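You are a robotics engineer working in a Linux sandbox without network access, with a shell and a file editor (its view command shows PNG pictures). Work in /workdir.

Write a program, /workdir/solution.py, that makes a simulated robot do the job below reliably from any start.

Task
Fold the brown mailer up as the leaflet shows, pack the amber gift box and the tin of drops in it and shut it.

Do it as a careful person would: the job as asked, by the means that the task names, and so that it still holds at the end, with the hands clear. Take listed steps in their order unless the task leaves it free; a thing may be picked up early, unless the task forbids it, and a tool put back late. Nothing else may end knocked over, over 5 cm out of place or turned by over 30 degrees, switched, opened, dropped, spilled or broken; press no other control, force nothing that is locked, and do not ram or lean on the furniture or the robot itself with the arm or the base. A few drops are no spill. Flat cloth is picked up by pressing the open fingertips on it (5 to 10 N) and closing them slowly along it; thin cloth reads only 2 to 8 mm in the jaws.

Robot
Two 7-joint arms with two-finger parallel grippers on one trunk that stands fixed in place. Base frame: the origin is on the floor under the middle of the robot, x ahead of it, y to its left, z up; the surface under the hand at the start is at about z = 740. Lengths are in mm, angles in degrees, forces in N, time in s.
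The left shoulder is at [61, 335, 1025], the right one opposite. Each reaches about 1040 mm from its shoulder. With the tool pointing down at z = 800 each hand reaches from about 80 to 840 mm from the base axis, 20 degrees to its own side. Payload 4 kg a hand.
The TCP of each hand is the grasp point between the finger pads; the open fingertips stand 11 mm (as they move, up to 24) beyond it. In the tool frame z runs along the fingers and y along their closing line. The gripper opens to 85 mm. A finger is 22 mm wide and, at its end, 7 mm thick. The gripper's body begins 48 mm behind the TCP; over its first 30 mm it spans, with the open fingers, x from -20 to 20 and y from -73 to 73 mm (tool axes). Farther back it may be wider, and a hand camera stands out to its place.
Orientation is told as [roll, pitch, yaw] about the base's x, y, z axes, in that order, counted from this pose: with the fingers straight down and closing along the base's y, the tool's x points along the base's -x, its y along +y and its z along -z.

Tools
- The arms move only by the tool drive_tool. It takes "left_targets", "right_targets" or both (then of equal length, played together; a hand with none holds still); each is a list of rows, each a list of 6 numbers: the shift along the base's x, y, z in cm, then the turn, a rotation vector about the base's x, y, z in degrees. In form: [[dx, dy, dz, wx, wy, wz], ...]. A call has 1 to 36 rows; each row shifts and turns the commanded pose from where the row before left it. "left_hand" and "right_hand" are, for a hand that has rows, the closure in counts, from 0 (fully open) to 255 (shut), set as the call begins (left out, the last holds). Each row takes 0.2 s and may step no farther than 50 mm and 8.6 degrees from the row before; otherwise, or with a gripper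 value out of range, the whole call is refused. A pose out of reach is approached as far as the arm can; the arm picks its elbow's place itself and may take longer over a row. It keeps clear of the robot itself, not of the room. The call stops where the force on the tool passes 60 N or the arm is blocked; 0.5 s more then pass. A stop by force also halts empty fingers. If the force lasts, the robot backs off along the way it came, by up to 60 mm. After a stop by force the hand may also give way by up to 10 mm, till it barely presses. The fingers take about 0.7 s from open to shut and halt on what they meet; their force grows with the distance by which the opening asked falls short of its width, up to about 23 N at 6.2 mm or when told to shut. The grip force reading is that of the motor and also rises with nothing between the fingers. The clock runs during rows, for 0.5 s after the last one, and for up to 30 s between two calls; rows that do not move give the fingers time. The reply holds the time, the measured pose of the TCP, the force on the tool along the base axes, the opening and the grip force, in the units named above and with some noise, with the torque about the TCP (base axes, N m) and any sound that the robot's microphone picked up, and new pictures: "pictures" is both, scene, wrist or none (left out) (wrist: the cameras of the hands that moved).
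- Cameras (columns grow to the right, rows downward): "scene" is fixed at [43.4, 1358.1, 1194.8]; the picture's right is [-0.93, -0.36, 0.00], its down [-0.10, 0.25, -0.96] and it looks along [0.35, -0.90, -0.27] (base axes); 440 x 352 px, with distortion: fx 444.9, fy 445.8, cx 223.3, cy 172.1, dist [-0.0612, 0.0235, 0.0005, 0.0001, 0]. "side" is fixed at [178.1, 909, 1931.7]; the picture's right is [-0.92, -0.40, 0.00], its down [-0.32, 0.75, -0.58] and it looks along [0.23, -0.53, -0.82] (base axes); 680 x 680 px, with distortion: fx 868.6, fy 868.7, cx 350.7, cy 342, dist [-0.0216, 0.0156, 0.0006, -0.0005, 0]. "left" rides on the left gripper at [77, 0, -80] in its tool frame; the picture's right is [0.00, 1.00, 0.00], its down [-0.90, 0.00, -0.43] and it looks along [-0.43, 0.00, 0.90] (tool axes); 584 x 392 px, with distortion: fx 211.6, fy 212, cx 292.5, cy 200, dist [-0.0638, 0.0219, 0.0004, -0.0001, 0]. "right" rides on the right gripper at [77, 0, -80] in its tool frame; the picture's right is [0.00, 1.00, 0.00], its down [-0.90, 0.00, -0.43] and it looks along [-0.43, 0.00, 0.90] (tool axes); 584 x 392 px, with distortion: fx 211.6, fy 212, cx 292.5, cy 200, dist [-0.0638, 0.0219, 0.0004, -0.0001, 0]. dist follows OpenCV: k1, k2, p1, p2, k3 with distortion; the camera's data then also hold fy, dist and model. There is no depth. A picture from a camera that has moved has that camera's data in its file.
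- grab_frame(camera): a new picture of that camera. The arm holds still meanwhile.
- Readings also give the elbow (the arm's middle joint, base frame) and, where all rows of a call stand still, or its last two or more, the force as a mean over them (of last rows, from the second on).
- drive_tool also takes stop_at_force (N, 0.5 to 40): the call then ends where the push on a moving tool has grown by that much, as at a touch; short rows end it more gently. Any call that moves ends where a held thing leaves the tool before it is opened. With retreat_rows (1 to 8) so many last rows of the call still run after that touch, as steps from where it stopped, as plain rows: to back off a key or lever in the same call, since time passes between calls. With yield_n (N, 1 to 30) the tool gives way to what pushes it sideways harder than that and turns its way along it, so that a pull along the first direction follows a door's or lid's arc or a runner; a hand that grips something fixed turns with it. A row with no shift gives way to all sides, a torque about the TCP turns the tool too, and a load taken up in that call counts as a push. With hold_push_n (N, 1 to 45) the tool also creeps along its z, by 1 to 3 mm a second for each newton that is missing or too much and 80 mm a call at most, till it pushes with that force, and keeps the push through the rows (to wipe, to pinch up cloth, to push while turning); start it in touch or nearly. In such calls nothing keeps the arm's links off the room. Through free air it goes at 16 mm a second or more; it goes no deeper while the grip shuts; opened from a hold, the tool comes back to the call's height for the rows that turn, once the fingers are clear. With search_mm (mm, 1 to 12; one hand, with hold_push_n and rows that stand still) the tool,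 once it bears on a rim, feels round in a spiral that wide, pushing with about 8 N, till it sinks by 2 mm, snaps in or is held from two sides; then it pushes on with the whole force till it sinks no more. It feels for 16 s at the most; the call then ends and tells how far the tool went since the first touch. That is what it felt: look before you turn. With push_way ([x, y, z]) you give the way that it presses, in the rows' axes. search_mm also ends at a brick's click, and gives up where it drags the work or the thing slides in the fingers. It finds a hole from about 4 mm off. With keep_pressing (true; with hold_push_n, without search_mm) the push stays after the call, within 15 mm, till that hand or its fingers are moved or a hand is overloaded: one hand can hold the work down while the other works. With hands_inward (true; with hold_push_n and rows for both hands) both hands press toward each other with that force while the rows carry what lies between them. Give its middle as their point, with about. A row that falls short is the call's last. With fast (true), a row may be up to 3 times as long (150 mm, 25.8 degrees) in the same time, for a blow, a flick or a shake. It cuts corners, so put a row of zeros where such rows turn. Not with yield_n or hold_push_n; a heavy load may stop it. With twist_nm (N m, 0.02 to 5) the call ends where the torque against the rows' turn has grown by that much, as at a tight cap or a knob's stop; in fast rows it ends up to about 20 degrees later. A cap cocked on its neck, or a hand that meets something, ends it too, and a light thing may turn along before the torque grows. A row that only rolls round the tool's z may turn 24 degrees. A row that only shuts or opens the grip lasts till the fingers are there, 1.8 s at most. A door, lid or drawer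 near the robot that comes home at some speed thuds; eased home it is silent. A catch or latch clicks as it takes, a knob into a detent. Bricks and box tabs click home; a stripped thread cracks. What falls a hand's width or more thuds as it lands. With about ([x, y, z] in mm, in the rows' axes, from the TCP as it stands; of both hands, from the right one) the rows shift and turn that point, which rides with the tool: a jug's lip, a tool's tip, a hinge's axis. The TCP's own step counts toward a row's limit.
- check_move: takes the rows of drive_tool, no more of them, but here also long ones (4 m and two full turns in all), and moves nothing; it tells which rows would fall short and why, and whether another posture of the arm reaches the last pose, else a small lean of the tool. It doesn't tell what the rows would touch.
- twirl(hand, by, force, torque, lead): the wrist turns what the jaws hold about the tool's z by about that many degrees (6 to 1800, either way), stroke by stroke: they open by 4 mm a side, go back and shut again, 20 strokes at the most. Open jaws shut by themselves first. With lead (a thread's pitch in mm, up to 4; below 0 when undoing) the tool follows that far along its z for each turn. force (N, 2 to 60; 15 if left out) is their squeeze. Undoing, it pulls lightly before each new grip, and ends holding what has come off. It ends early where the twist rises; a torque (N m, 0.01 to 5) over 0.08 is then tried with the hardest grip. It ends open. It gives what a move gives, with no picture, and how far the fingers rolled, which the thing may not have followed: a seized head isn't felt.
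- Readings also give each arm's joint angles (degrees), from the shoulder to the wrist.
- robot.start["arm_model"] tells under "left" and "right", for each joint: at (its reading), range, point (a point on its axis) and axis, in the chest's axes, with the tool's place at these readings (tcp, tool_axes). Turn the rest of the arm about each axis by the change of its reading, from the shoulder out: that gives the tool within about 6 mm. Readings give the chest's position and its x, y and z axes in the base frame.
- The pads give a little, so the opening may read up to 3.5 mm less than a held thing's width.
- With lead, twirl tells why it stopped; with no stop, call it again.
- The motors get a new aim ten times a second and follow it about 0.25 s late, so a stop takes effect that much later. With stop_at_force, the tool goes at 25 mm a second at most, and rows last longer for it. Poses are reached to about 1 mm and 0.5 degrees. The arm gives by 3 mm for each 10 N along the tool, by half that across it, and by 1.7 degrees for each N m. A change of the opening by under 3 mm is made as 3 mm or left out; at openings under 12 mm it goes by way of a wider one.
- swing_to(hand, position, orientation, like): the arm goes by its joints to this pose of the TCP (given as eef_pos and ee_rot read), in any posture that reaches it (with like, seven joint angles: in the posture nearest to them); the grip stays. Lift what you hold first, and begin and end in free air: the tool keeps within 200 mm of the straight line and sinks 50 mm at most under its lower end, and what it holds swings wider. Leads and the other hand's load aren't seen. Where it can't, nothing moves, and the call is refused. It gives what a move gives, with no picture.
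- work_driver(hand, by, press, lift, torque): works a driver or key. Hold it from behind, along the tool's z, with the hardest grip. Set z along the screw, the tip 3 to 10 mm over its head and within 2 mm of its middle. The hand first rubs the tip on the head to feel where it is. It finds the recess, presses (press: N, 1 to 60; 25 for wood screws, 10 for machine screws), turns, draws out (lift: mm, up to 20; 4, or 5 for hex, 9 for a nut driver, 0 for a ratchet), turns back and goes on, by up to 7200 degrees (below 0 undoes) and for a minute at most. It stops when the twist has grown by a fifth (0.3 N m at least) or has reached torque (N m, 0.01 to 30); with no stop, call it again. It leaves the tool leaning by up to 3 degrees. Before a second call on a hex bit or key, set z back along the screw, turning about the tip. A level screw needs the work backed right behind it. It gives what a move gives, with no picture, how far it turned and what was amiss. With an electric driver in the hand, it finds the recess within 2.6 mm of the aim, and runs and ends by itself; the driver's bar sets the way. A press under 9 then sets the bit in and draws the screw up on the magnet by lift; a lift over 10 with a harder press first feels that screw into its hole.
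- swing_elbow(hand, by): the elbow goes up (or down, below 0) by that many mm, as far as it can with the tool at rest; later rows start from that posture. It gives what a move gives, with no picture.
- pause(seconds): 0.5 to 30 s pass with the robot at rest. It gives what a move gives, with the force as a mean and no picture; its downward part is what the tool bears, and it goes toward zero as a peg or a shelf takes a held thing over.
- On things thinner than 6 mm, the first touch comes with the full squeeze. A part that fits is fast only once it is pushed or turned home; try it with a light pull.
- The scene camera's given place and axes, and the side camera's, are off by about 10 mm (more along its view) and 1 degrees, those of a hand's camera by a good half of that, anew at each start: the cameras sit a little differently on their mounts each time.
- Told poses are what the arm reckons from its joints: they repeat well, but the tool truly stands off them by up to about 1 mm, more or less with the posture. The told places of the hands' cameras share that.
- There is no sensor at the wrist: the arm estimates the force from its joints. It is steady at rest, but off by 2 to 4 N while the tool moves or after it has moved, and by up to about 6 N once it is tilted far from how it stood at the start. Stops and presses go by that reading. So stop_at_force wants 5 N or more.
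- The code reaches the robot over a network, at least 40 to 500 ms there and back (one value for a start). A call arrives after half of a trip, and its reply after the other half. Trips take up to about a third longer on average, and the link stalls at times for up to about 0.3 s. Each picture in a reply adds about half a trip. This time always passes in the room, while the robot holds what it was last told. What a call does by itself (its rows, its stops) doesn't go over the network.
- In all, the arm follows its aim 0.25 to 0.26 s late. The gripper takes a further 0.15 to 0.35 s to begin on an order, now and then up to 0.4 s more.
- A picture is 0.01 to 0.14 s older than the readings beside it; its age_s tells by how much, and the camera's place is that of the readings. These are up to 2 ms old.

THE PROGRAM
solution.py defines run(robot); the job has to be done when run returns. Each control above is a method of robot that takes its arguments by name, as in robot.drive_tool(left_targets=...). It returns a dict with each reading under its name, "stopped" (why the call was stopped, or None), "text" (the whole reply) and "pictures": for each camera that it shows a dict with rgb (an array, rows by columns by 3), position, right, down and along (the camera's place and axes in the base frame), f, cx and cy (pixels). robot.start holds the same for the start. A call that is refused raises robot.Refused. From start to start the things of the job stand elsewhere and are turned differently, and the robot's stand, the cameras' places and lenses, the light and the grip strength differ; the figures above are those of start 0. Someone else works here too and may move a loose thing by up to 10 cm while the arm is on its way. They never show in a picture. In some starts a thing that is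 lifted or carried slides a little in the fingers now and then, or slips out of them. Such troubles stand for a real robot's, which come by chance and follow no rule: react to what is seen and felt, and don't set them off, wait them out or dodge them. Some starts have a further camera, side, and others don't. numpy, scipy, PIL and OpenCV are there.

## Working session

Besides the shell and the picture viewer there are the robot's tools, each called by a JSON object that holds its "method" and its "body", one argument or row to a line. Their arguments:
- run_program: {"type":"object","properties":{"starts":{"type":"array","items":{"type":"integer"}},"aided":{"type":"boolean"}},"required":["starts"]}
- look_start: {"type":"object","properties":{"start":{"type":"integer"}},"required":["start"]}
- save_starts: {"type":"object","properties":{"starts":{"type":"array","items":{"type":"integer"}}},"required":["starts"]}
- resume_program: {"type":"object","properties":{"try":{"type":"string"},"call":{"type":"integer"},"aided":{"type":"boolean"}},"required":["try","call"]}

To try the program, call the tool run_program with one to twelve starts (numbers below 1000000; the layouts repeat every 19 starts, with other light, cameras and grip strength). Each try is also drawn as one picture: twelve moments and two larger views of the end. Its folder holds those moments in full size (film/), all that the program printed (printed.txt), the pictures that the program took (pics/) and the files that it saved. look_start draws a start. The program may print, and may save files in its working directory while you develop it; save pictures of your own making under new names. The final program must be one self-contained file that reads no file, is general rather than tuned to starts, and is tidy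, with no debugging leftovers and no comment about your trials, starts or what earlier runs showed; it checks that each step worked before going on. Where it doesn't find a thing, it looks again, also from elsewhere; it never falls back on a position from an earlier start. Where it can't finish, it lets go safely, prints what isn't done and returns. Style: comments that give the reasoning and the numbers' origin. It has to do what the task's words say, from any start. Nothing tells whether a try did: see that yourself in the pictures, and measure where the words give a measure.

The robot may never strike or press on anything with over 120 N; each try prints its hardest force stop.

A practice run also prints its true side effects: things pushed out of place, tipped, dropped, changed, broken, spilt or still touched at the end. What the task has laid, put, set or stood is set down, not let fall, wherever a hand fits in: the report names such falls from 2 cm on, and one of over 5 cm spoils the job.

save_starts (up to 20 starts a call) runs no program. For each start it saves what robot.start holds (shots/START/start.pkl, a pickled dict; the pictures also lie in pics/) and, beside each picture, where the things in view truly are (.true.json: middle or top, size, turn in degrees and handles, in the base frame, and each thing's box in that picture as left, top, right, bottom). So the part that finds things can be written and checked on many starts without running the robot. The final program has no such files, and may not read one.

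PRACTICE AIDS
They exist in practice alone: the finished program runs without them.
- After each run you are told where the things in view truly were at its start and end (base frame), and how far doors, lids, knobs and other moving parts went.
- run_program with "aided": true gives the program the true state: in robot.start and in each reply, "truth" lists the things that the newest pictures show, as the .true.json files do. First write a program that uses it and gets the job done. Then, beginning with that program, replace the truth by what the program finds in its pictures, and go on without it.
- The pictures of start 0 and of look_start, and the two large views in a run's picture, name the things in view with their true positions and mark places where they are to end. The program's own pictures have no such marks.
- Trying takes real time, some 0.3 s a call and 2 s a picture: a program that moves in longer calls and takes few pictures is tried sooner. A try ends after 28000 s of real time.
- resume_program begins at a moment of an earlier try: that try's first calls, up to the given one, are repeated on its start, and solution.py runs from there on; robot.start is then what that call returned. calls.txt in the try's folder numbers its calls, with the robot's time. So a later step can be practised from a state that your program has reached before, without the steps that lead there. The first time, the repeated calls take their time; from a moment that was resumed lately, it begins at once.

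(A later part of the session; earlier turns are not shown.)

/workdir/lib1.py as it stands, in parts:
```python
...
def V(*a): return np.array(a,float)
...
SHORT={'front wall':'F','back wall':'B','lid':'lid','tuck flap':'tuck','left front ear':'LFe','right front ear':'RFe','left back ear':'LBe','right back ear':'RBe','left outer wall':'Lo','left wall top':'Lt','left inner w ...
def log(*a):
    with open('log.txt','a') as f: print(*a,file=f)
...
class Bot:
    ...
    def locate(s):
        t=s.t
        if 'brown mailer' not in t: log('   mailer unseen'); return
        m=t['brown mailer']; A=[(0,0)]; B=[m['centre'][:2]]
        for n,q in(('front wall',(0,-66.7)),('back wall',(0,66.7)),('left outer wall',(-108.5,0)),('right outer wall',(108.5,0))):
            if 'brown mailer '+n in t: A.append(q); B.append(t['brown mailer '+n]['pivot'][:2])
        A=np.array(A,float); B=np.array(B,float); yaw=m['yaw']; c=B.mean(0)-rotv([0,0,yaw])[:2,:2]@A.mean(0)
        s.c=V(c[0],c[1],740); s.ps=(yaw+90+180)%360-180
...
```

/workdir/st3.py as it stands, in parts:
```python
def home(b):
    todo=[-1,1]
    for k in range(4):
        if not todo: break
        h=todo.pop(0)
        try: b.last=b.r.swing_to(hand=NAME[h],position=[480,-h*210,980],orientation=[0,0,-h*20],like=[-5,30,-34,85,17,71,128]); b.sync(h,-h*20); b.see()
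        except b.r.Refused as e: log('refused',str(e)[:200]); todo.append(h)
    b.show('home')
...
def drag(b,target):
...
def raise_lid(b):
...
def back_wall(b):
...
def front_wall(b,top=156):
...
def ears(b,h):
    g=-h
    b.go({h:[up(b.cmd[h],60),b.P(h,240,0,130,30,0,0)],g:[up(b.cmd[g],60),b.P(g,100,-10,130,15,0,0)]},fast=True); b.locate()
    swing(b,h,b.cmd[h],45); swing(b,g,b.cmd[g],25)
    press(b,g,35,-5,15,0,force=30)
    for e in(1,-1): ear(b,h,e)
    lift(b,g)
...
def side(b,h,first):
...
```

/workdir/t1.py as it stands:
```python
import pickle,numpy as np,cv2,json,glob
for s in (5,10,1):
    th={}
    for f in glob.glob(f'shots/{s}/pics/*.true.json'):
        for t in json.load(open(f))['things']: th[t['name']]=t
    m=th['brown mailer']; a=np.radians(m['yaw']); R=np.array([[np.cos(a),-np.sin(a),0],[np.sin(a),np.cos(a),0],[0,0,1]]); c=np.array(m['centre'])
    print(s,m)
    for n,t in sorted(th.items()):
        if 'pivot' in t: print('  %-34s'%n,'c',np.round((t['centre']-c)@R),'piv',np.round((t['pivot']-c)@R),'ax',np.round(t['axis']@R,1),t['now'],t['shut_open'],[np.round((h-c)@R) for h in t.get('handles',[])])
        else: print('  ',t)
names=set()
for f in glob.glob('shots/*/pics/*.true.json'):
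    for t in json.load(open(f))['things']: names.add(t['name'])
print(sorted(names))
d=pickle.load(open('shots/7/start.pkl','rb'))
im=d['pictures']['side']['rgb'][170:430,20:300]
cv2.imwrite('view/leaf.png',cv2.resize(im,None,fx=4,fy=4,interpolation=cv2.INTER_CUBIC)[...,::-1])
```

```bash
cd /workdir && ls && cat mk lg && cat lib1.py
```

```text
__pycache__
camlib.py
lg
lib0.py
lib1.py
main1.py
main2.py
mk
mont.py
pics
runs
shots
sim
solution.py
st1.py
st2.py
st3.py
start0
t1.py
t2.py
t3.py
t4.py
t5.py
t6.py
tools_sheet.py
view
#!/bin/bash
# mk stagefiles... < main
(cd /workdir; cat lib1.py "$@"; cat) > /workdir/solution.py; python3 -m py_compile /workdir/solution.py
#!/bin/bash
# newest run's logs
n=$(ls -d /workdir/runs/* | sed 's/.*\///; s/_.*//' | sort -n | tail -1)
for d in /workdir/runs/${n}_*; do echo "== $d"; cat $d/log.txt 2>/dev/null; done
import numpy as np, cv2, time
from scipy.spatial.transform import Rotation as Rot
R0=np.diag([-1.,1.,-1.])
def V(*a): return np.array(a,float)
def rotv(w): return Rot.from_rotvec(w,degrees=True).as_matrix()
def sin(a): return np.sin(np.radians(a))
def cos(a): return np.cos(np.radians(a))
NAME={-1:'left',1:'right'}
SHORT={'front wall':'F','back wall':'B','lid':'lid','tuck flap':'tuck','left front ear':'LFe','right front ear':'RFe','left back ear':'LBe','right back ear':'RBe','left outer wall':'Lo','left wall top':'Lt','left inner wall':'Li','right outer wall':'Ro','right wall top':'Rt','right inner wall':'Ri','left lid wing':'Lw','right lid wing':'Rw'}
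def log(*a):
    with open('log.txt','a') as f: print(*a,file=f)
def axes(q):
    """pose = [x,y,z, lean rotation vector x,y, yaw]"""
    return rotv([q[3],q[4],0])@rotv([0,0,q[5]])@R0
TIP=V(0,0,24)
class Bot:
    def __init__(s,robot):
        s.r=robot; s.last=robot.start; s.cmd={}; s.A={}; s.c=V(430,0,740); s.ps=0
        for h in NAME: s.sync(h,-h*150)
        s.see()
    def pose(s,h,near=None):
        near=s.cmd[h][5] if near is None else near
        R=Rot.from_euler('xyz',s.last[NAME[h]+'_ee_rot'],degrees=True).as_matrix(); n=R[:,2]; w=np.cross([0,0,1],n)
        w=w/max(1e-9,np.linalg.norm(w))*np.degrees(np.arccos(min(1,n[2]))); Z=rotv(-w)@R; y=np.degrees(np.arctan2(Z[1,0],Z[0,0]))
        return V(*s.last[NAME[h]+'_eef_pos'],w[0],w[1],near+(y-near+180)%360-180)
    def sync(s,h,near=None): s.cmd[h]=s.pose(h,near)
    def see(s):
        t={x['name']:x for x in s.last.get('truth',[])}; s.t=t; s.seen=[]
        for k,v in SHORT.items():
            if 'brown mailer '+k in t: s.A[v]=t['brown mailer '+k]['now']; s.seen.append(v)
    def locate(s):
        t=s.t
        if 'brown mailer' not in t: log('   mailer unseen'); return
        m=t['brown mailer']; A=[(0,0)]; B=[m['centre'][:2]]
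        for n,q in(('front wall',(0,-66.7)),('back wall',(0,66.7)),('left outer wall',(-108.5,0)),('right outer wall',(108.5,0))):
            if 'brown mailer '+n in t: A.append(q); B.append(t['brown mailer '+n]['pivot'][:2])
        A=np.array(A,float); B=np.array(B,float); yaw=m['yaw']; c=B.mean(0)-rotv([0,0,yaw])[:2,:2]@A.mean(0)
        s.c=V(c[0],c[1],740); s.ps=(yaw+90+180)%360-180
    def dirn(s,h,d): return rotv([0,0,s.ps-90])@V(h*d[0],d[1],d[2])
    def P(s,h,a,v,z,out=0,back=0,spin=0,tip=TIP,n=None):
        """hand h with its tip at (a outward, v, z); n: face normal the closed finger touches from"""
        l=s.dirn(h,(out,back,0)); q=V(0,0,0,-l[1],l[0],s.ps-h*spin); R=axes(q)
        if n is not None:
            k=-R.T@s.dirn(h,n); tip=V(11*np.clip(k[0]*6,-1,1),6*np.clip(k[1]*6,-1,1),24)
        q[:3]=s.c+s.dirn(h,(a,v,z))-R@V(*tip); return q
    def rows(s,h,way,step,turn):
        p=s.cmd[h]; pts=[p]
        for q in way:
            n=max(1,int(np.ceil(max(np.linalg.norm(q[:3]-p[:3])/step,(np.linalg.norm(q[3:5]-p[3:5])+abs(q[5]-p[5]))/turn)-1e-6)))
            pts+=[p+(q-p)*(i+1)/n for i in range(n)]; p=q
        s.cmd[h]=p
        return [[float(x) for x in(*(b[:3]-a[:3])/10,*Rot.from_matrix(axes(b)@axes(a).T).as_rotvec(degrees=True))] for a,b in zip(pts,pts[1:])]
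    def go(s,ways,grip={},step=45,turn=8.4,**k):
        if k.get('fast'): step,turn=100,24
        rows={h:s.rows(h,w,step,turn) for h,w in ways.items()}; n=max(map(len,rows.values()))
        for i in range(0,n,36):
            a={NAME[h]+'_targets':(r+[[0.]*6]*n)[i:min(n,i+36)] for h,r in rows.items()}
            a.update({NAME[h]+'_hand':int(g) for h,g in grip.items()})
            s.last=s.r.drive_tool(**a,**k); s.see()
            if 'left_elbow' in s.last: print(round(s.last['time_s'],1),*[np.round(s.last[n+k]).astype(int).tolist() for n in NAME.values() for k in('_joint angles','_elbow','_eef_pos','_ee_rot')],sep='|',file=open('jl.txt','a'))
            far=[l for l in s.last['text'].split('\n') if 'reach' in l or 'short' in l]
            if far or s.last['stopped']:
                log('   FAR' if far else '   STOP',(far[0] if far else s.last['stopped'])[:170])
                for h in rows: s.sync(h)
                if 'left the tool' in (s.last['stopped'] or ''): return s.go({h:w[-1:] for h,w in ways.items()},grip,step,turn,**k)
                return False
        return True
    def show(s,tag):
        m=s.t.get('brown mailer',{}); L=s.last; f=lambda v:','.join('%.0f'%x for x in v)
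        a=' '.join('%s=%.0f'%(k,s.A[k]) for k in s.seen if abs(s.A[k]-getattr(s,'shown',{}).get(k,0))>1.2)
        s.shown=getattr(s,'shown',{}); s.shown.update({k:s.A[k] for k in s.seen if abs(s.A[k]-s.shown.get(k,0))>1.2})
        snd=' '.join(l for l in L['text'].split('\n') if 'sound' in l or 'click' in l)[:60]
        log('%s [%.0f]'%(tag,L['time_s']),f(m.get('centre',[])),m.get('yaw'),'t%s'%m.get('tilt'),a,'| L',f(L['left_contact_force']),'R',f(L['right_contact_force']),snd,s.r.notes() if type(s.r).__module__=='rep' else '')
    def snap(s,tag,**k):
        if type(s.r).__module__=='rep': s.r.snap(tag,**k)
def span(a,b,d=8): return np.linspace(a,b,int(np.ceil(abs(a-b)/d))+1)[1:]
def turned(q,o,w):
    """pose q after a rigid turn w (rotation vector, degrees) about the point o"""
    T=rotv(w); R=T@axes(q)@R0; n=R[:,2]; l=np.cross([0,0,1],n); l=l/max(1e-9,np.linalg.norm(l))*np.degrees(np.arccos(min(1,n[2])))
    Z=rotv(-l)@R; y=np.degrees(np.arctan2(Z[1,0],Z[0,0])); near=q[5]+w[2]
    return V(*(o+T@(q[:3]-o)),l[0],l[1],near+(y-near+180)%360-180)
def shift(q,d): return q+V(*d,0,0,0)
def up(q,dz): return shift(q,(0,0,dz))
def tipz(w): return -32+57.12*np.sqrt(1-((w/2-5)/57.12)**2)-.9
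def counts(w): return int(np.clip((85.2-w)*3,0,255))
def unit(v): return v/np.linalg.norm(v)
def posture(h,q,sw):
    """joint angles for pose q with the elbow swung outward by sw"""
    R=axes(q); t=R[:,2]; S=V(61,-h*335,1025); W=q[:3]-310*t; d=min(np.linalg.norm(W-S),733); n=unit(W-S)
    a=(421**2-314**2+d*d)/2/d; e=unit(V(0,0,1)-n*n[2]); u=unit(a*n+np.sqrt(421**2-a*a)*(cos(sw)*e+sin(sw)*h*np.cross(n,e))); f=unit(d*n-421*u)
    a2,a4,a6=unit(np.cross(V(0,0,1),u)),unit(np.cross(u,f)),unit(np.cross(f,t))
    bend=lambda a,b:np.degrees(np.arccos(np.clip(a@b,-1,1)))
    roll=lambda a,b,k:-h*np.degrees(np.arctan2(np.cross(a,b)@k,a@b))
    return [float(x) for x in(h*np.degrees(np.arctan2(u[1],u[0])),bend(u,V(0,0,1)),roll(a2,a4,u),bend(u,f),roll(a4,a6,f),bend(f,t),roll(np.cross(t,a6),R[:,0],t))]
def swing(b,h,q,sw=25):
    if type(b.r).__module__=='rep': return b.go({h:[up(b.cmd[h],max(0,q[2]-b.cmd[h][2])),q]},fast=True)
    rpy=Rot.from_matrix(axes(q)@R0).as_euler('xyz',degrees=True)
    try: b.last=b.r.swing_to(hand=NAME[h],position=q[:3].tolist(),orientation=rpy.tolist(),like=posture(h,q,sw))
    except b.r.Refused as e: log('   swing refused',str(e)[:200]); return b.go({h:[q]})
    b.see(); b.cmd[h]=q.copy(); d=b.pose(h)-q
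    print('swing',h,np.round(posture(h,q,sw)),np.round(b.last[NAME[h]+'_joint angles']),d.round(1),file=open('jl.txt','a')); return True
def wait(b,t): b.last=b.r.pause(seconds=t); b.see()
```

```bash
cd /workdir && cat st3.py && cat sim/h.py sim/t1.py
```

```text
def home(b):
    todo=[-1,1]
    for k in range(4):
        if not todo: break
        h=todo.pop(0)
        try: b.last=b.r.swing_to(hand=NAME[h],position=[480,-h*210,980],orientation=[0,0,-h*20],like=[-5,30,-34,85,17,71,128]); b.sync(h,-h*20); b.see()
        except b.r.Refused as e: log('refused',str(e)[:200]); todo.append(h)
    b.show('home')
def press(b,g,a,v,out=15,back=0,spin=0,z=3,force=35,high=80,also={}):
    H=lambda dz:b.P(g,a,v,z+dz,out,back,spin,n=(0,0,1))
    b.go({g:[H(high),H(14)],**also},{g:255}); b.go({g:[H(-8)]},step=11)
    b.go({g:[b.cmd[g]]*6},hold_push_n=force,push_way=[0,0,-1],keep_pressing=True)
def lift(b,g,dz=80):
    b.go({g:[up(b.cmd[g],dz)]}); b.sync(g)
def face(b,h,a,hinge,t,r,out,back,spin=0,over=0):
    """closed finger on the outer face of the front (hinge=-1) or back (+1) wall at fold angle t, r from the crease"""
    v=hinge*(66.7+r*cos(t)+1.5*sin(t)); z=1.5+r*sin(t)-1.5*cos(t)
    if over: return b.P(h,a,v,z,out,back,spin,tip=(hinge*11,0,24-over))
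    return b.P(h,a,v,z,out,back,spin,n=(0,hinge*sin(t),-cos(t)))
def drag(b,target):
    for k in range(3):
        b.locate(); d=target-b.c[:2]
        if np.linalg.norm(d)<15 and abs(b.ps)<4: break
        D=lambda z:{h:[b.P(h,212,0,z,0,0,40)] for h in NAME}
        b.go(D(60),{-1:255,1:255},fast=True); b.go(D(12)); b.go(D(-2),step=8)
        c,ps=b.c.copy(),b.ps; w={h:[] for h in NAME}; n=int(max(np.linalg.norm(d),abs(ps)*3.7)/20)+1
        over=1+10/max(np.linalg.norm(d),abs(ps)*3.7)
        for i in range(1,n+1):
            b.c=c+V(*d,0)*i/n*over; b.ps=ps*(1-i/n*over)
            for h in NAME: w[h]+=D(-2)[h]
        b.go(w); b.go(D(40)); b.show('drag')
def raise_lid(b):
    h=-1
    def E(th,d,dz=-1):
        r=180-d*.95
        return b.P(h,132-d*.32,66.7+r*cos(th),r*sin(th)+dz,0,0,19,tip=(11,0,24))
    press(b,1,-10,0,12,force=30,also={h:[E(0,-7,60),E(0,-7,20)]})
    for k in range(4):
        b.go({h:[E(0,-7)]},step=15); b.go({h:[E(0,6)]})
        b.go({h:[E(4,6),E(10,7),E(18,8),E(26,8),E(34,8),E(42,8)]}); b.show('lift')
        b.go({h:[E(34,7),E(26,6),E(20,4),E(16,0),E(14,-10),E(0,-7,30)]}); b.show('rel')
        if b.A.get('B',0)+.6*b.A.get('lid',0)>3.5: return True
def lidpush(b,th,a=66,r=215):
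    cs,sn=cos(th),sin(th); o=1.5+11*sn+(30*cs if cs>0 else -5.4*cs)
    return b.P(-1,a,66.7+r*cs+o*sn,max(6,1.5+r*sn-o*cs),50-max(0,th-90)*.6,0,0)
def back_wall(b):
    h,g=-1,1
    b.go({h:[b.P(h,125,285,50,50,0,0),lidpush(b,0,110)]}); b.go({h:[lidpush(b,0)]},step=15)
    b.go({h:[lidpush(b,t) for t in span(0,80)]}); b.show('B80')
    b.go({h:[lidpush(b,t) for t in span(80,20,13)]}); lift(b,g,50); b.locate()
    press(b,g,205,0,14,high=45)
    b.go({h:[lidpush(b,t) for t in span(20,143)]})
    E=lambda t,r:face(b,h,40,1,t,r,10,12)
    b.go({h:[E(138,190),E(133,100),E(130,55),E(140,55),E(150,55),E(160,55)]}); b.show('B160')
    wait(b,7); b.show('B held')
    b.go({h:[E(145,55),E(130,55),E(133,100),E(138,190),lidpush(b,135)]+[lidpush(b,x) for x in span(135,76,12)]+[lidpush(b,74,190),b.P(h,260,60,150,15,0,20)]}); lift(b,g,60); b.show('B rest')
def front_wall(b,top=156):
    h,g=-1,1; b.locate()
    def K(t): return b.P(g,20,66.7+175*cos(t)-1.5*sin(t),1.5+175*sin(t)+1.5*cos(t),15,min(-10,75-t-15),0,tip=(-11,0,24))
    def E(t):
        back=np.interp(t,[32,80],[-33,-15]); out=np.interp(t,[32,80],[8,20]); a=np.interp(t,[32,90],[28,42])
        return face(b,h,a,-1,t,68.6,out,back,over=np.interp(t,[32,60,100],[22,19,14])) if t<=100 else face(b,h,a,-1,t,54,out,back)
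    u=E(32); fw=b.dirn(h,(0,-1,0)); pre=shift(u,30*fw)
    b.go({g:[b.P(g,230,-20,200,10,0,0),K(110)],h:[up(b.cmd[h],100),b.P(h,100,-90,150,0,-10,0)]},fast=True)
    swing(b,h,up(pre,90),40)
    b.go({g:[K(t) for t in span(110,52)]}); b.show('seesaw'); b.snap('seesaw',az=110)
    b.go({h:[pre,u]})
    b.go({g:[K(t) for t in span(52,96)]})
    press(b,g,-8,15,25,0); b.show('held'); b.snap('held',az=110); b.locate()
    b.go({h:[E(x) for x in span(32,top)]}); b.show('F%d'%top); wait(b,6); b.show('F held')
    b.go({h:[E(x) for x in span(top,72,14)]+[up(shift(E(72),15*fw),70)]}); lift(b,g); b.show('F rest')
def ear(b,h,e,top=172):
    """e=-1 front ear, +1 back ear"""
    W=82 if e<0 else 76
    w=V(0,e*cos(W),sin(W)); n=V(0,-e*sin(W),cos(W)); o=V(105.5,e*66.7,1.5); U=V(1,0,0)
    def E(t,l=46):
        r=np.interp(t,[90,150],[24,17])
        m=sin(t)*U-cos(t)*n; p=o+r*w+l*(cos(t)*U+sin(t)*n)+1.5*m
        out,back=(np.interp(t,[0,90,170],[15,28,15]),np.interp(t,[0,120],[0,3])) if e<0 else (np.interp(t,[60,150],[52,40]),np.interp(t,[0,130],[12,-10]))
        return b.P(h,*p,out,back,0 if e<0 else 20,n=m)
    s=shift(E(0),b.dirn(h,(0,e*40,0))); side=b.dirn(h,(1,0,0))
    b.go({h:[shift(up(s,50),60*side),s]})
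    b.go({h:[E(x) for x in span(-20,top,18)]}); b.show('ear%d'%top); b.snap('ear',az=140 if h<0 else 220)
    b.go({h:[E(x) for x in span(top,60,28)]+[shift(up(E(60),50),60*side)]}); b.show('ear rest')
def ears(b,h):
    g=-h
    b.go({h:[up(b.cmd[h],60),b.P(h,240,0,130,30,0,0)],g:[up(b.cmd[g],60),b.P(g,100,-10,130,15,0,0)]},fast=True); b.locate()
    swing(b,h,b.cmd[h],45); swing(b,g,b.cmd[g],25)
    press(b,g,35,-5,15,0,force=30)
    for e in(1,-1): ear(b,h,e)
    lift(b,g)
def pinch_front(b,g,a=72,deep=32,f=82,out=6):
    """hand g takes the front wall from above"""
    U=b.dirn(1,(1,0,0)); fo=b.c+b.dirn(1,(0,-66.7,1.5)); bo=b.c+b.dirn(1,(0,66.7,0))
    def G(th,r,t=0): return turned(turned(b.P(g,a,-66.7,1.5+r,out,0,90),fo,U*(90-th)),bo,-U*t)
    b.go({g:[G(f,130)]},{g:counts(45)},fast=True); swing(b,g,G(f,130),35)
    b.go({g:[G(f,78),G(f,68-deep)]},step=25)
    b.go({g:[b.cmd[g]]*3},{g:255}); b.show('pinched %.1f'%b.last[NAME[g]+'_grip_width']); return lambda t,F=f:G(F,68-deep,t)
def side(b,h,first):
    g=-h; away=b.dirn(h,(1,0,0)); F=82 if first else 86
    b.go({h:[up(b.cmd[h],60),b.P(h,290,-40,130,30,0,10)],g:[up(b.cmd[g],60),b.P(g,120,-80,160,6,0,45)]},{h:255},fast=True); b.locate()
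    swing(b,h,b.cmd[h],50)
    G=pinch_front(b,g,f=F)
    def E(t,over=14):
        out=max(0,45-t*.5); r=139.5; v=-42+max(0,t-40)*.7
        return b.P(h,108.5+r*cos(t)+1.5*sin(t),v,1.5+r*sin(t)-1.5*cos(t),out,0,0,tip=(0,h*7,24-over))
    u=E(9.5)
    b.go({g:[G(6),G(12),G(18)],h:[up(shift(u,35*away),50)]})
    b.go({h:[shift(u,35*away),u]}); b.show('under'); b.snap('under',az=180+h*50)
    b.go({g:[G(12),G(6),up(G(0),-8)]}); b.show('down')
    b.go({h:[E(x) for x in span(10,88)]}); b.show('O88')
    b.go({g:[up(G(0,f),-6) for f in span(F,89)]}); b.show('upright')
    if first:
        L=lambda t,a=92:face(b,h,a,1,t,160,45,10,10); via=b.P(h,270,40,170,35,0,10)
        b.go({h:[E(x) for x in span(88,36,13)]+[via,L(60,200),L(60)]+[L(x) for x in span(60,97)]}); b.show('B97')
        b.go({h:[L(x) for x in span(97,74,12)]+[L(74,200),via,shift(E(36),10*away)]+[E(x) for x in span(36,88)]}); b.show('O88')
    def S(a,z,w=46,out=0,v=-8): return b.P(h,a,v,z,out,0,0,tip=(0,h*w/2,tipz(w)))
    b.go({h:[S(118,116)]}); b.go({h:[b.cmd[h]]*3},{h:counts(46)}); b.show('I0')
    for t,a,z in ((25,99,112),(50,83,103),(75,72,85),(90,65,70),(110,65,54),(125,65,42)):
        b.go({h:[S(a,z)]},step=15); b.show('I%d'%t)
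    b.snap('I125',az=180+h*50)
    for w,z in((30,35),(18,33),(9.6,33)):
        b.go({h:[S(110.5-w,z,w)]*4},{h:counts(w) if w>10 else 255},pictures='both' if w<10 else 'none'); b.show('w%d %.1f'%(w,b.last[NAME[h]+'_grip_width']))
    b.go({h:[b.cmd[h]]*3,g:[b.cmd[g]]*3},{h:counts(30),g:counts(25)}); b.show('open')
    b.go({h:[up(b.cmd[h],100)],g:[up(b.cmd[g],100)]},pictures='both'); b.sync(h); b.sync(g); b.show('free'); b.snap('free',az=220,el=35,dist=600)
import sys,os; sys.path.insert(0,'/workdir'); sys.path.insert(0,'/workdir/sim')
import rep, lib1
from lib1 import *
lib1.log=log=print
def setup(L=None,R=None,**k):
    r=rep.Robot(**k); b=Bot(r); b.locate()
    for h,f in((-1,L),(1,R)):
        q=b.P(h,*(f or (250,0,200,0,0,180))); r.place(NAME[h],q[:3],axes(q),255); b.cmd[h]=q
    b.last=r.pause(1); b.see(); b.show('start'); return r,b
from h import *
exec(open('/workdir/st3.py').read())
r,b=setup((212,0,60,0,0,40),(212,0,60,0,0,40),pose=(450,0,-90),angles={'B':(6,28)})
press(b,1,-10,0,12,force=30,also={-1:[b.P(-1,134,254,30,0,0,19)]})
back_wall(b); front_wall(b); ears(b,-1); ears(b,1); side(b,-1,1); side(b,1,0); r.sheet()
```

```bash
cd /workdir && ./mk st3.py <<'E'
def run(robot):
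    import traceback
    b=Bot(robot); b.A={k:0 for k in SHORT.values()}
    try:
        home(b); drag(b,V(410,0)); b.locate()
        if not raise_lid(b): log('no lid'); return
        back_wall(b); drag(b,V(500,0)); front_wall(b); ears(b,-1); ears(b,1); side(b,-1,1); side(b,1,0)
    except Exception: log(traceback.format_exc()[-600:])
E
echo ok
```

```text
ok
```

{"method": "run_program", "body": {
  "starts": [5,24,6],
  "aided": true
}}

```text
start 5: the program ran to its end; ended at 268 s after 125 calls; force stops 0; side effects: pressed on windbreak with the arm or base; picture: runs/023_start5/film.png
truly, at the start (base frame, mm): brown mailer middle [431.0, -50.0, 741.0], turned -89.0 degrees; amber gift box middle [655.0, 203.0, 751.0], turned -127.0 degrees; brown mailer inside top [435.0, -50.0, 743.0], turned -89.0 degrees; tin of drops middle [607.0, -255.0, 750.0], turned -81.0 degrees; brown mailer left inner wall middle [427.0, 167.0, 741.0], turned to 0.0 degrees (shut 90.0, open 0.0); brown mailer right back ear middle [533.0, -183.0, 741.0], turned to 0.0 degrees (shut 90.0, open 0.0); brown mailer right inner wall middle [435.0, -266.0, 741.0], turned to 0.0 degrees (shut 90.0, open 0.0); brown mailer left wall top middle [427.0, 130.0, 741.0], turned to 0.0 degrees (shut 90.0, open 0.0); brown mailer left back ear middle [527.0, 87.0, 741.0], turned to 0.0 degrees (shut 90.0, open 0.0); brown mailer right wall top middle [434.0, -230.0, 741.0], turned to 0.0 degrees (shut 90.0, open 0.0); brown mailer left outer wall middle [428.0, 93.0, 741.0], turned to 0.0 degrees (shut 90.0, open 0.0); brown mailer right lid wing middle [634.0, -168.0, 741.0], turned to 0.0 degrees (shut 90.0, open 0.0); brown mailer right outer wall middle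 [434.0, -192.0, 741.0], turned to 0.0 degrees (shut 90.0, open 0.0); brown mailer left lid wing middle [629.0, 77.0, 741.0], turned to 0.0 degrees (shut 90.0, open 0.0); brown mailer left front ear middle [329.0, 83.0, 741.0], turned to -0.0 degrees (shut 90.0, open 0.0); brown mailer right front ear middle [334.0, -187.0, 741.0], turned to -0.0 degrees (shut 90.0, open 0.0)
truly, at the end (base frame, mm): brown mailer middle [510.0, -7.0, 741.0], turned -91.0 degrees; amber gift box middle [619.0, 154.0, 751.0], turned -112.0 degrees; brown mailer inside top [514.0, -7.0, 743.0], turned -91.0 degrees; tin of drops middle [607.0, -255.0, 750.0], turned -81.0 degrees; brown mailer right lid wing middle [613.0, -131.0, 870.0], turned to -0.6 degrees (shut 90.0, open 0.0); brown mailer left inner wall middle [512.0, 141.0, 831.0], turned to 43.1 degrees (shut 90.0, open 0.0); brown mailer right front ear middle [468.0, -112.0, 777.0], turned to 86.9 degrees (shut 90.0, open 0.0); brown mailer left front ear middle [472.0, 100.0, 777.0], turned to 88.5 degrees (shut 90.0, open 0.0); brown mailer right back ear middle [557.0, -112.0, 782.0], turned to 89.5 degrees (shut 90.0, open 0.0); brown mailer front wall middle [440.0, -6.0, 775.0], turned to 84.5 degrees (shut 90.0, open 0.0); brown mailer left wall top middle [512.0, 148.0, 796.0], turned to 13.7 degrees (shut 90.0, open 0.0); brown mailer left outer wall middle [512.0, 124.0, 767.0], turned to 48.7 degrees (shut 90.0, open 0.0); brown mailer lid middle [614.0, -8.0, 869.0], turned to 6.1 degrees (shut 90.0, open 0.0); brown mailer right outer wall middle [508.0, -149.0, 742.0], turned to 0.2 degrees (shut 90.0, open 0.0); brown mailer left back ear middle [561.0, 101.0, 782.0], turned to 83.7 degrees (shut 90.0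, open 0.0); brown mailer left lid wing middle [602.0, 110.0, 873.0], turned to 34.9 degrees (shut 90.0, open 0.0)
truly, parts that move: brown mailer left inner wall turns from 90 (shut) to 0 (open) degrees: 0 at the start, 0 to 78.8 on the way, 43.1 at the end; brown mailer right back ear turns from 90 (shut) to 0 (open) degrees: 0 at the start, -37.6 to 170.7 on the way, 89.5 at the end; brown mailer right inner wall turns from 90 (shut) to 0 (open) degrees: 0 at the start, 0 to 0.5 on the way, 0 at the end; brown mailer left wall top turns from 90 (shut) to 0 (open) degrees: 0 at the start, -0.1 to 28.1 on the way, 13.7 at the end; brown mailer left back ear turns from 90 (shut) to 0 (open) degrees: 0 at the start, -37.6 to 165.8 on the way, 83.7 at the end; brown mailer right wall top turns from 90 (shut) to 0 (open) degrees: 0 at the start, -0.5 to 0 on the way, -0 at the end; brown mailer left outer wall turns from 90 (shut) to 0 (open) degrees: 0 at the start, 0 to 90.4 on the way, 48.7 at the end; brown mailer right lid wing turns from 90 (shut) to 0 (open) degrees: 0 at the start, -0.6 to 0 on the way, -0.6 at the end

start 24: the program ran to its end; ended at 294 s after 134 calls; force stops 0; side effects: none; picture: runs/023_start24/film.png
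truly, at the start (base frame, mm): brown mailer middle [431.0, -50.0, 741.0], turned -89.0 degrees; amber gift box middle [655.0, 203.0, 751.0], turned -127.0 degrees; brown mailer inside top [435.0, -50.0, 743.0], turned -89.0 degrees; tin of drops middle [607.0, -254.0, 750.0], turned -81.0 degrees; brown mailer right wall top middle [434.0, -229.0, 741.0], turned to 0.0 degrees (shut 90.0, open 0.0); brown mailer right inner wall middle [435.0, -266.0, 741.0], turned to 0.0 degrees (shut 90.0, open 0.0); brown mailer right back ear middle [533.0, -183.0, 741.0], turned to 0.0 degrees (shut 90.0, open 0.0); brown mailer right outer wall middle [434.0, -192.0, 741.0], turned to 0.0 degrees (shut 90.0, open 0.0); brown mailer right lid wing middle [634.0, -168.0, 741.0], turned to 0.0 degrees (shut 90.0, open 0.0); brown mailer right front ear middle [334.0, -186.0, 741.0], turned to -0.0 degrees (shut 90.0, open 0.0); brown mailer back wall middle [531.0, -48.0, 741.0], turned to -0.0 degrees (shut 90.0, open 0.0); brown mailer lid middle [630.0, -46.0, 741.0], turned to -0.0 degrees (shut 90.0, open 0.0); brown mailer front wall middle [331.0, -52.0, 741.0], turned to 0.0 degrees (shut 90.0, open 0.0); brown mailer tuck flap middle [726.0, -44.0, 741.0], turned to -0.0 degrees (shut 90.0, open 0.0); brown mailer left back ear middle [527.0, 87.0, 741.0], turned to 0.0 degrees (shut 90.0, open 0.0); brown mailer left outer wall middle [428.0, 93.0, 741.0], turned to 0.0 degrees (shut 90.0, open 0.0)
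truly, at the end (base frame, mm): brown mailer middle [518.0, -5.0, 741.0], turned -89.0 degrees; amber gift box middle [692.0, 254.0, 751.0], turned -132.0 degrees; brown mailer inside top [522.0, -5.0, 743.0], turned -89.0 degrees; tin of drops middle [612.0, -255.0, 750.0], turned -83.0 degrees; brown mailer right lid wing middle [622.0, -126.0, 871.0], turned to -0.5 degrees (shut 90.0, open 0.0); brown mailer left inner wall middle [515.0, 136.0, 830.0], turned to 46.3 degrees (shut 90.0, open 0.0); brown mailer right front ear middle [481.0, -112.0, 777.0], turned to 88.3 degrees (shut 90.0, open 0.0); brown mailer left front ear middle [477.0, 100.0, 777.0], turned to 87.7 degrees (shut 90.0, open 0.0); brown mailer right back ear middle [568.0, -111.0, 782.0], turned to 86.5 degrees (shut 90.0, open 0.0); brown mailer front wall middle [449.0, -7.0, 775.0], turned to 85.2 degrees (shut 90.0, open 0.0); brown mailer left wall top middle [515.0, 148.0, 796.0], turned to 17.6 degrees (shut 90.0, open 0.0); brown mailer lid middle [619.0, -3.0, 870.0], turned to 5.2 degrees (shut 90.0, open 0.0); brown mailer left outer wall middle [516.0, 125.0, 767.0], turned to 49.5 degrees (shut 90.0, open 0.0); brown mailer right outer wall middle [522.0, -148.0, 742.0], turned to 0.2 degrees (shut 90.0, open 0.0); brown mailer left back ear middle [564.0, 102.0, 782.0], turned to 86.5 degrees (shut 90.0, open 0.0); brown mailer left lid wing middle [610.0, 118.0, 872.0], turned to 16.0 degrees (shut 90.0, open 0.0)
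truly, parts that move: brown mailer right wall top turns from 90 (shut) to 0 (open) degrees: 0 at the start, -0.5 to 0 on the way, -0.1 at the end; brown mailer right inner wall turns from 90 (shut) to 0 (open) degrees: 0 at the start, 0 to 0.5 on the way, 0 at the end; brown mailer right back ear turns from 90 (shut) to 0 (open) degrees: 0 at the start, -38.4 to 170.3 on the way, 86.5 at the end; brown mailer right outer wall turns from 90 (shut) to 0 (open) degrees: 0 at the start, 0 to 0.5 on the way, 0.2 at the end; brown mailer right lid wing turns from 90 (shut) to 0 (open) degrees: 0 at the start, -0.6 to 0 on the way, -0.5 at the end; brown mailer right front ear turns from 90 (shut) to 0 (open) degrees: -0 at the start, -21.5 to 171.2 on the way, 88.3 at the end; brown mailer back wall turns from 90 (shut) to 0 (open) degrees: -0 at the start, -0 to 150.9 on the way, 72.6 at the end; brown mailer lid turns from 90 (shut) to 0 (open) degrees: -0 at the start, -0 to 20.4 on the way, 5.2 at the end

start 6: the program ran to its end; ended at 236 s after 124 calls; force stops 0; side effects: none; picture: runs/023_start6/film.png
truly, at the start (base frame, mm): brown mailer middle [502.0, 87.0, 741.0], turned -111.0 degrees; amber gift box middle [613.0, 449.0, 751.0], turned -163.0 degrees; brown mailer inside top [505.0, 85.0, 743.0], turned -111.0 degrees; tin of drops middle [647.0, -246.0, 750.0], turned -64.0 degrees; brown mailer left inner wall middle [581.0, 289.0, 741.0], turned to 0.0 degrees (shut 90.0, open 0.0); brown mailer left wall top middle [567.0, 254.0, 741.0], turned to 0.0 degrees (shut 90.0, open 0.0); brown mailer left outer wall middle [554.0, 220.0, 741.0], turned to 0.0 degrees (shut 90.0, open 0.0); brown mailer left front ear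 middle [458.0, 249.0, 741.0], turned to -0.0 degrees (shut 90.0, open 0.0); brown mailer right inner wall middle [422.0, -115.0, 741.0], turned to 0.0 degrees (shut 90.0, open 0.0); brown mailer right wall top middle [436.0, -80.0, 741.0], turned to 0.0 degrees (shut 90.0, open 0.0); brown mailer right outer wall middle [449.0, -46.0, 741.0], turned to 0.0 degrees (shut 90.0, open 0.0); brown mailer right back ear middle [545.0, -75.0, 741.0], turned to 0.0 degrees (shut 90.0, open 0.0); brown mailer left back ear middle [643.0, 176.0, 741.0], turned to 0.0 degrees (shut 90.0, open 0.0); brown mailer right front ear middle [360.0, -2.0, 741.0], turned to -0.0 degrees (shut 90.0, open 0.0); brown mailer front wall middle [408.0, 124.0, 741.0], turned to 0.0 degrees (shut 90.0, open 0.0); brown mailer right lid wing middle [643.0, -101.0, 741.0], turned to 0.0 degrees (shut 90.0, open 0.0)
truly, at the end (base frame, mm): brown mailer middle [553.0, 16.0, 741.0], turned -78.0 degrees; amber gift box middle [613.0, 449.0, 751.0], turned -163.0 degrees; brown mailer inside top [557.0, 17.0, 743.0], turned -78.0 degrees; tin of drops middle [652.0, -256.0, 750.0], turned -64.0 degrees; brown mailer right lid wing middle [667.0, -85.0, 873.0], turned to 0.1 degrees (shut 90.0, open 0.0); brown mailer left inner wall middle [526.0, 144.0, 824.0], turned to 62.8 degrees (shut 90.0, open 0.0); brown mailer left front ear middle [492.0, 113.0, 777.0], turned to 87.0 degrees (shut 90.0, open 0.0); brown mailer right front ear middle [509.0, -130.0, 774.0], turned to -5.7 degrees (shut 90.0, open 0.0); brown mailer lid middle [642.0, 35.0, 872.0], turned to 6.4 degrees (shut 90.0, open 0.0); brown mailer front wall middle [484.0, 2.0, 775.0], turned to 84.5 degrees (shut 90.0, open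 0.0); brown mailer left wall top middle [522.0, 166.0, 797.0], turned to 22.5 degrees (shut 90.0, open 0.0); brown mailer right back ear middle [658.0, -99.0, 772.0], turned to -11.0 degrees (shut 90.0, open 0.0); brown mailer right outer wall middle [581.0, -123.0, 742.0], turned to 0.2 degrees (shut 90.0, open 0.0); brown mailer left outer wall middle [526.0, 144.0, 768.0], turned to 50.1 degrees (shut 90.0, open 0.0); brown mailer left lid wing middle [614.0, 154.0, 874.0], turned to 8.3 degrees (shut 90.0, open 0.0); brown mailer tuck flap middle [654.0, 37.0, 966.0], turned to 0.9 degrees (shut 90.0, open 0.0)
truly, parts that move: brown mailer left inner wall turns from 90 (shut) to 0 (open) degrees: 0 at the start, 0 to 108.2 on the way, 62.8 at the end; brown mailer left wall top turns from 90 (shut) to 0 (open) degrees: 0 at the start, -0.1 to 48.7 on the way, 22.5 at the end; brown mailer left outer wall turns from 90 (shut) to 0 (open) degrees: 0 at the start, 0 to 90.4 on the way, 50.1 at the end; brown mailer left front ear turns from 90 (shut) to 0 (open) degrees: -0 at the start, -20.6 to 171.2 on the way, 87 at the end; brown mailer right inner wall turns from 90 (shut) to 0 (open) degrees: 0 at the start, 0 to 0.5 on the way, 0 at the end; brown mailer right wall top turns from 90 (shut) to 0 (open) degrees: 0 at the start, -0.5 to 0 on the way, -0 at the end; brown mailer right outer wall turns from 90 (shut) to 0 (open) degrees: 0 at the start, 0 to 0.7 on the way, 0.2 at the end; brown mailer right back ear turns from 90 (shut) to 0 (open) degrees: 0 at the start, -36.2 to 0 on the way, -11 at the end
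```

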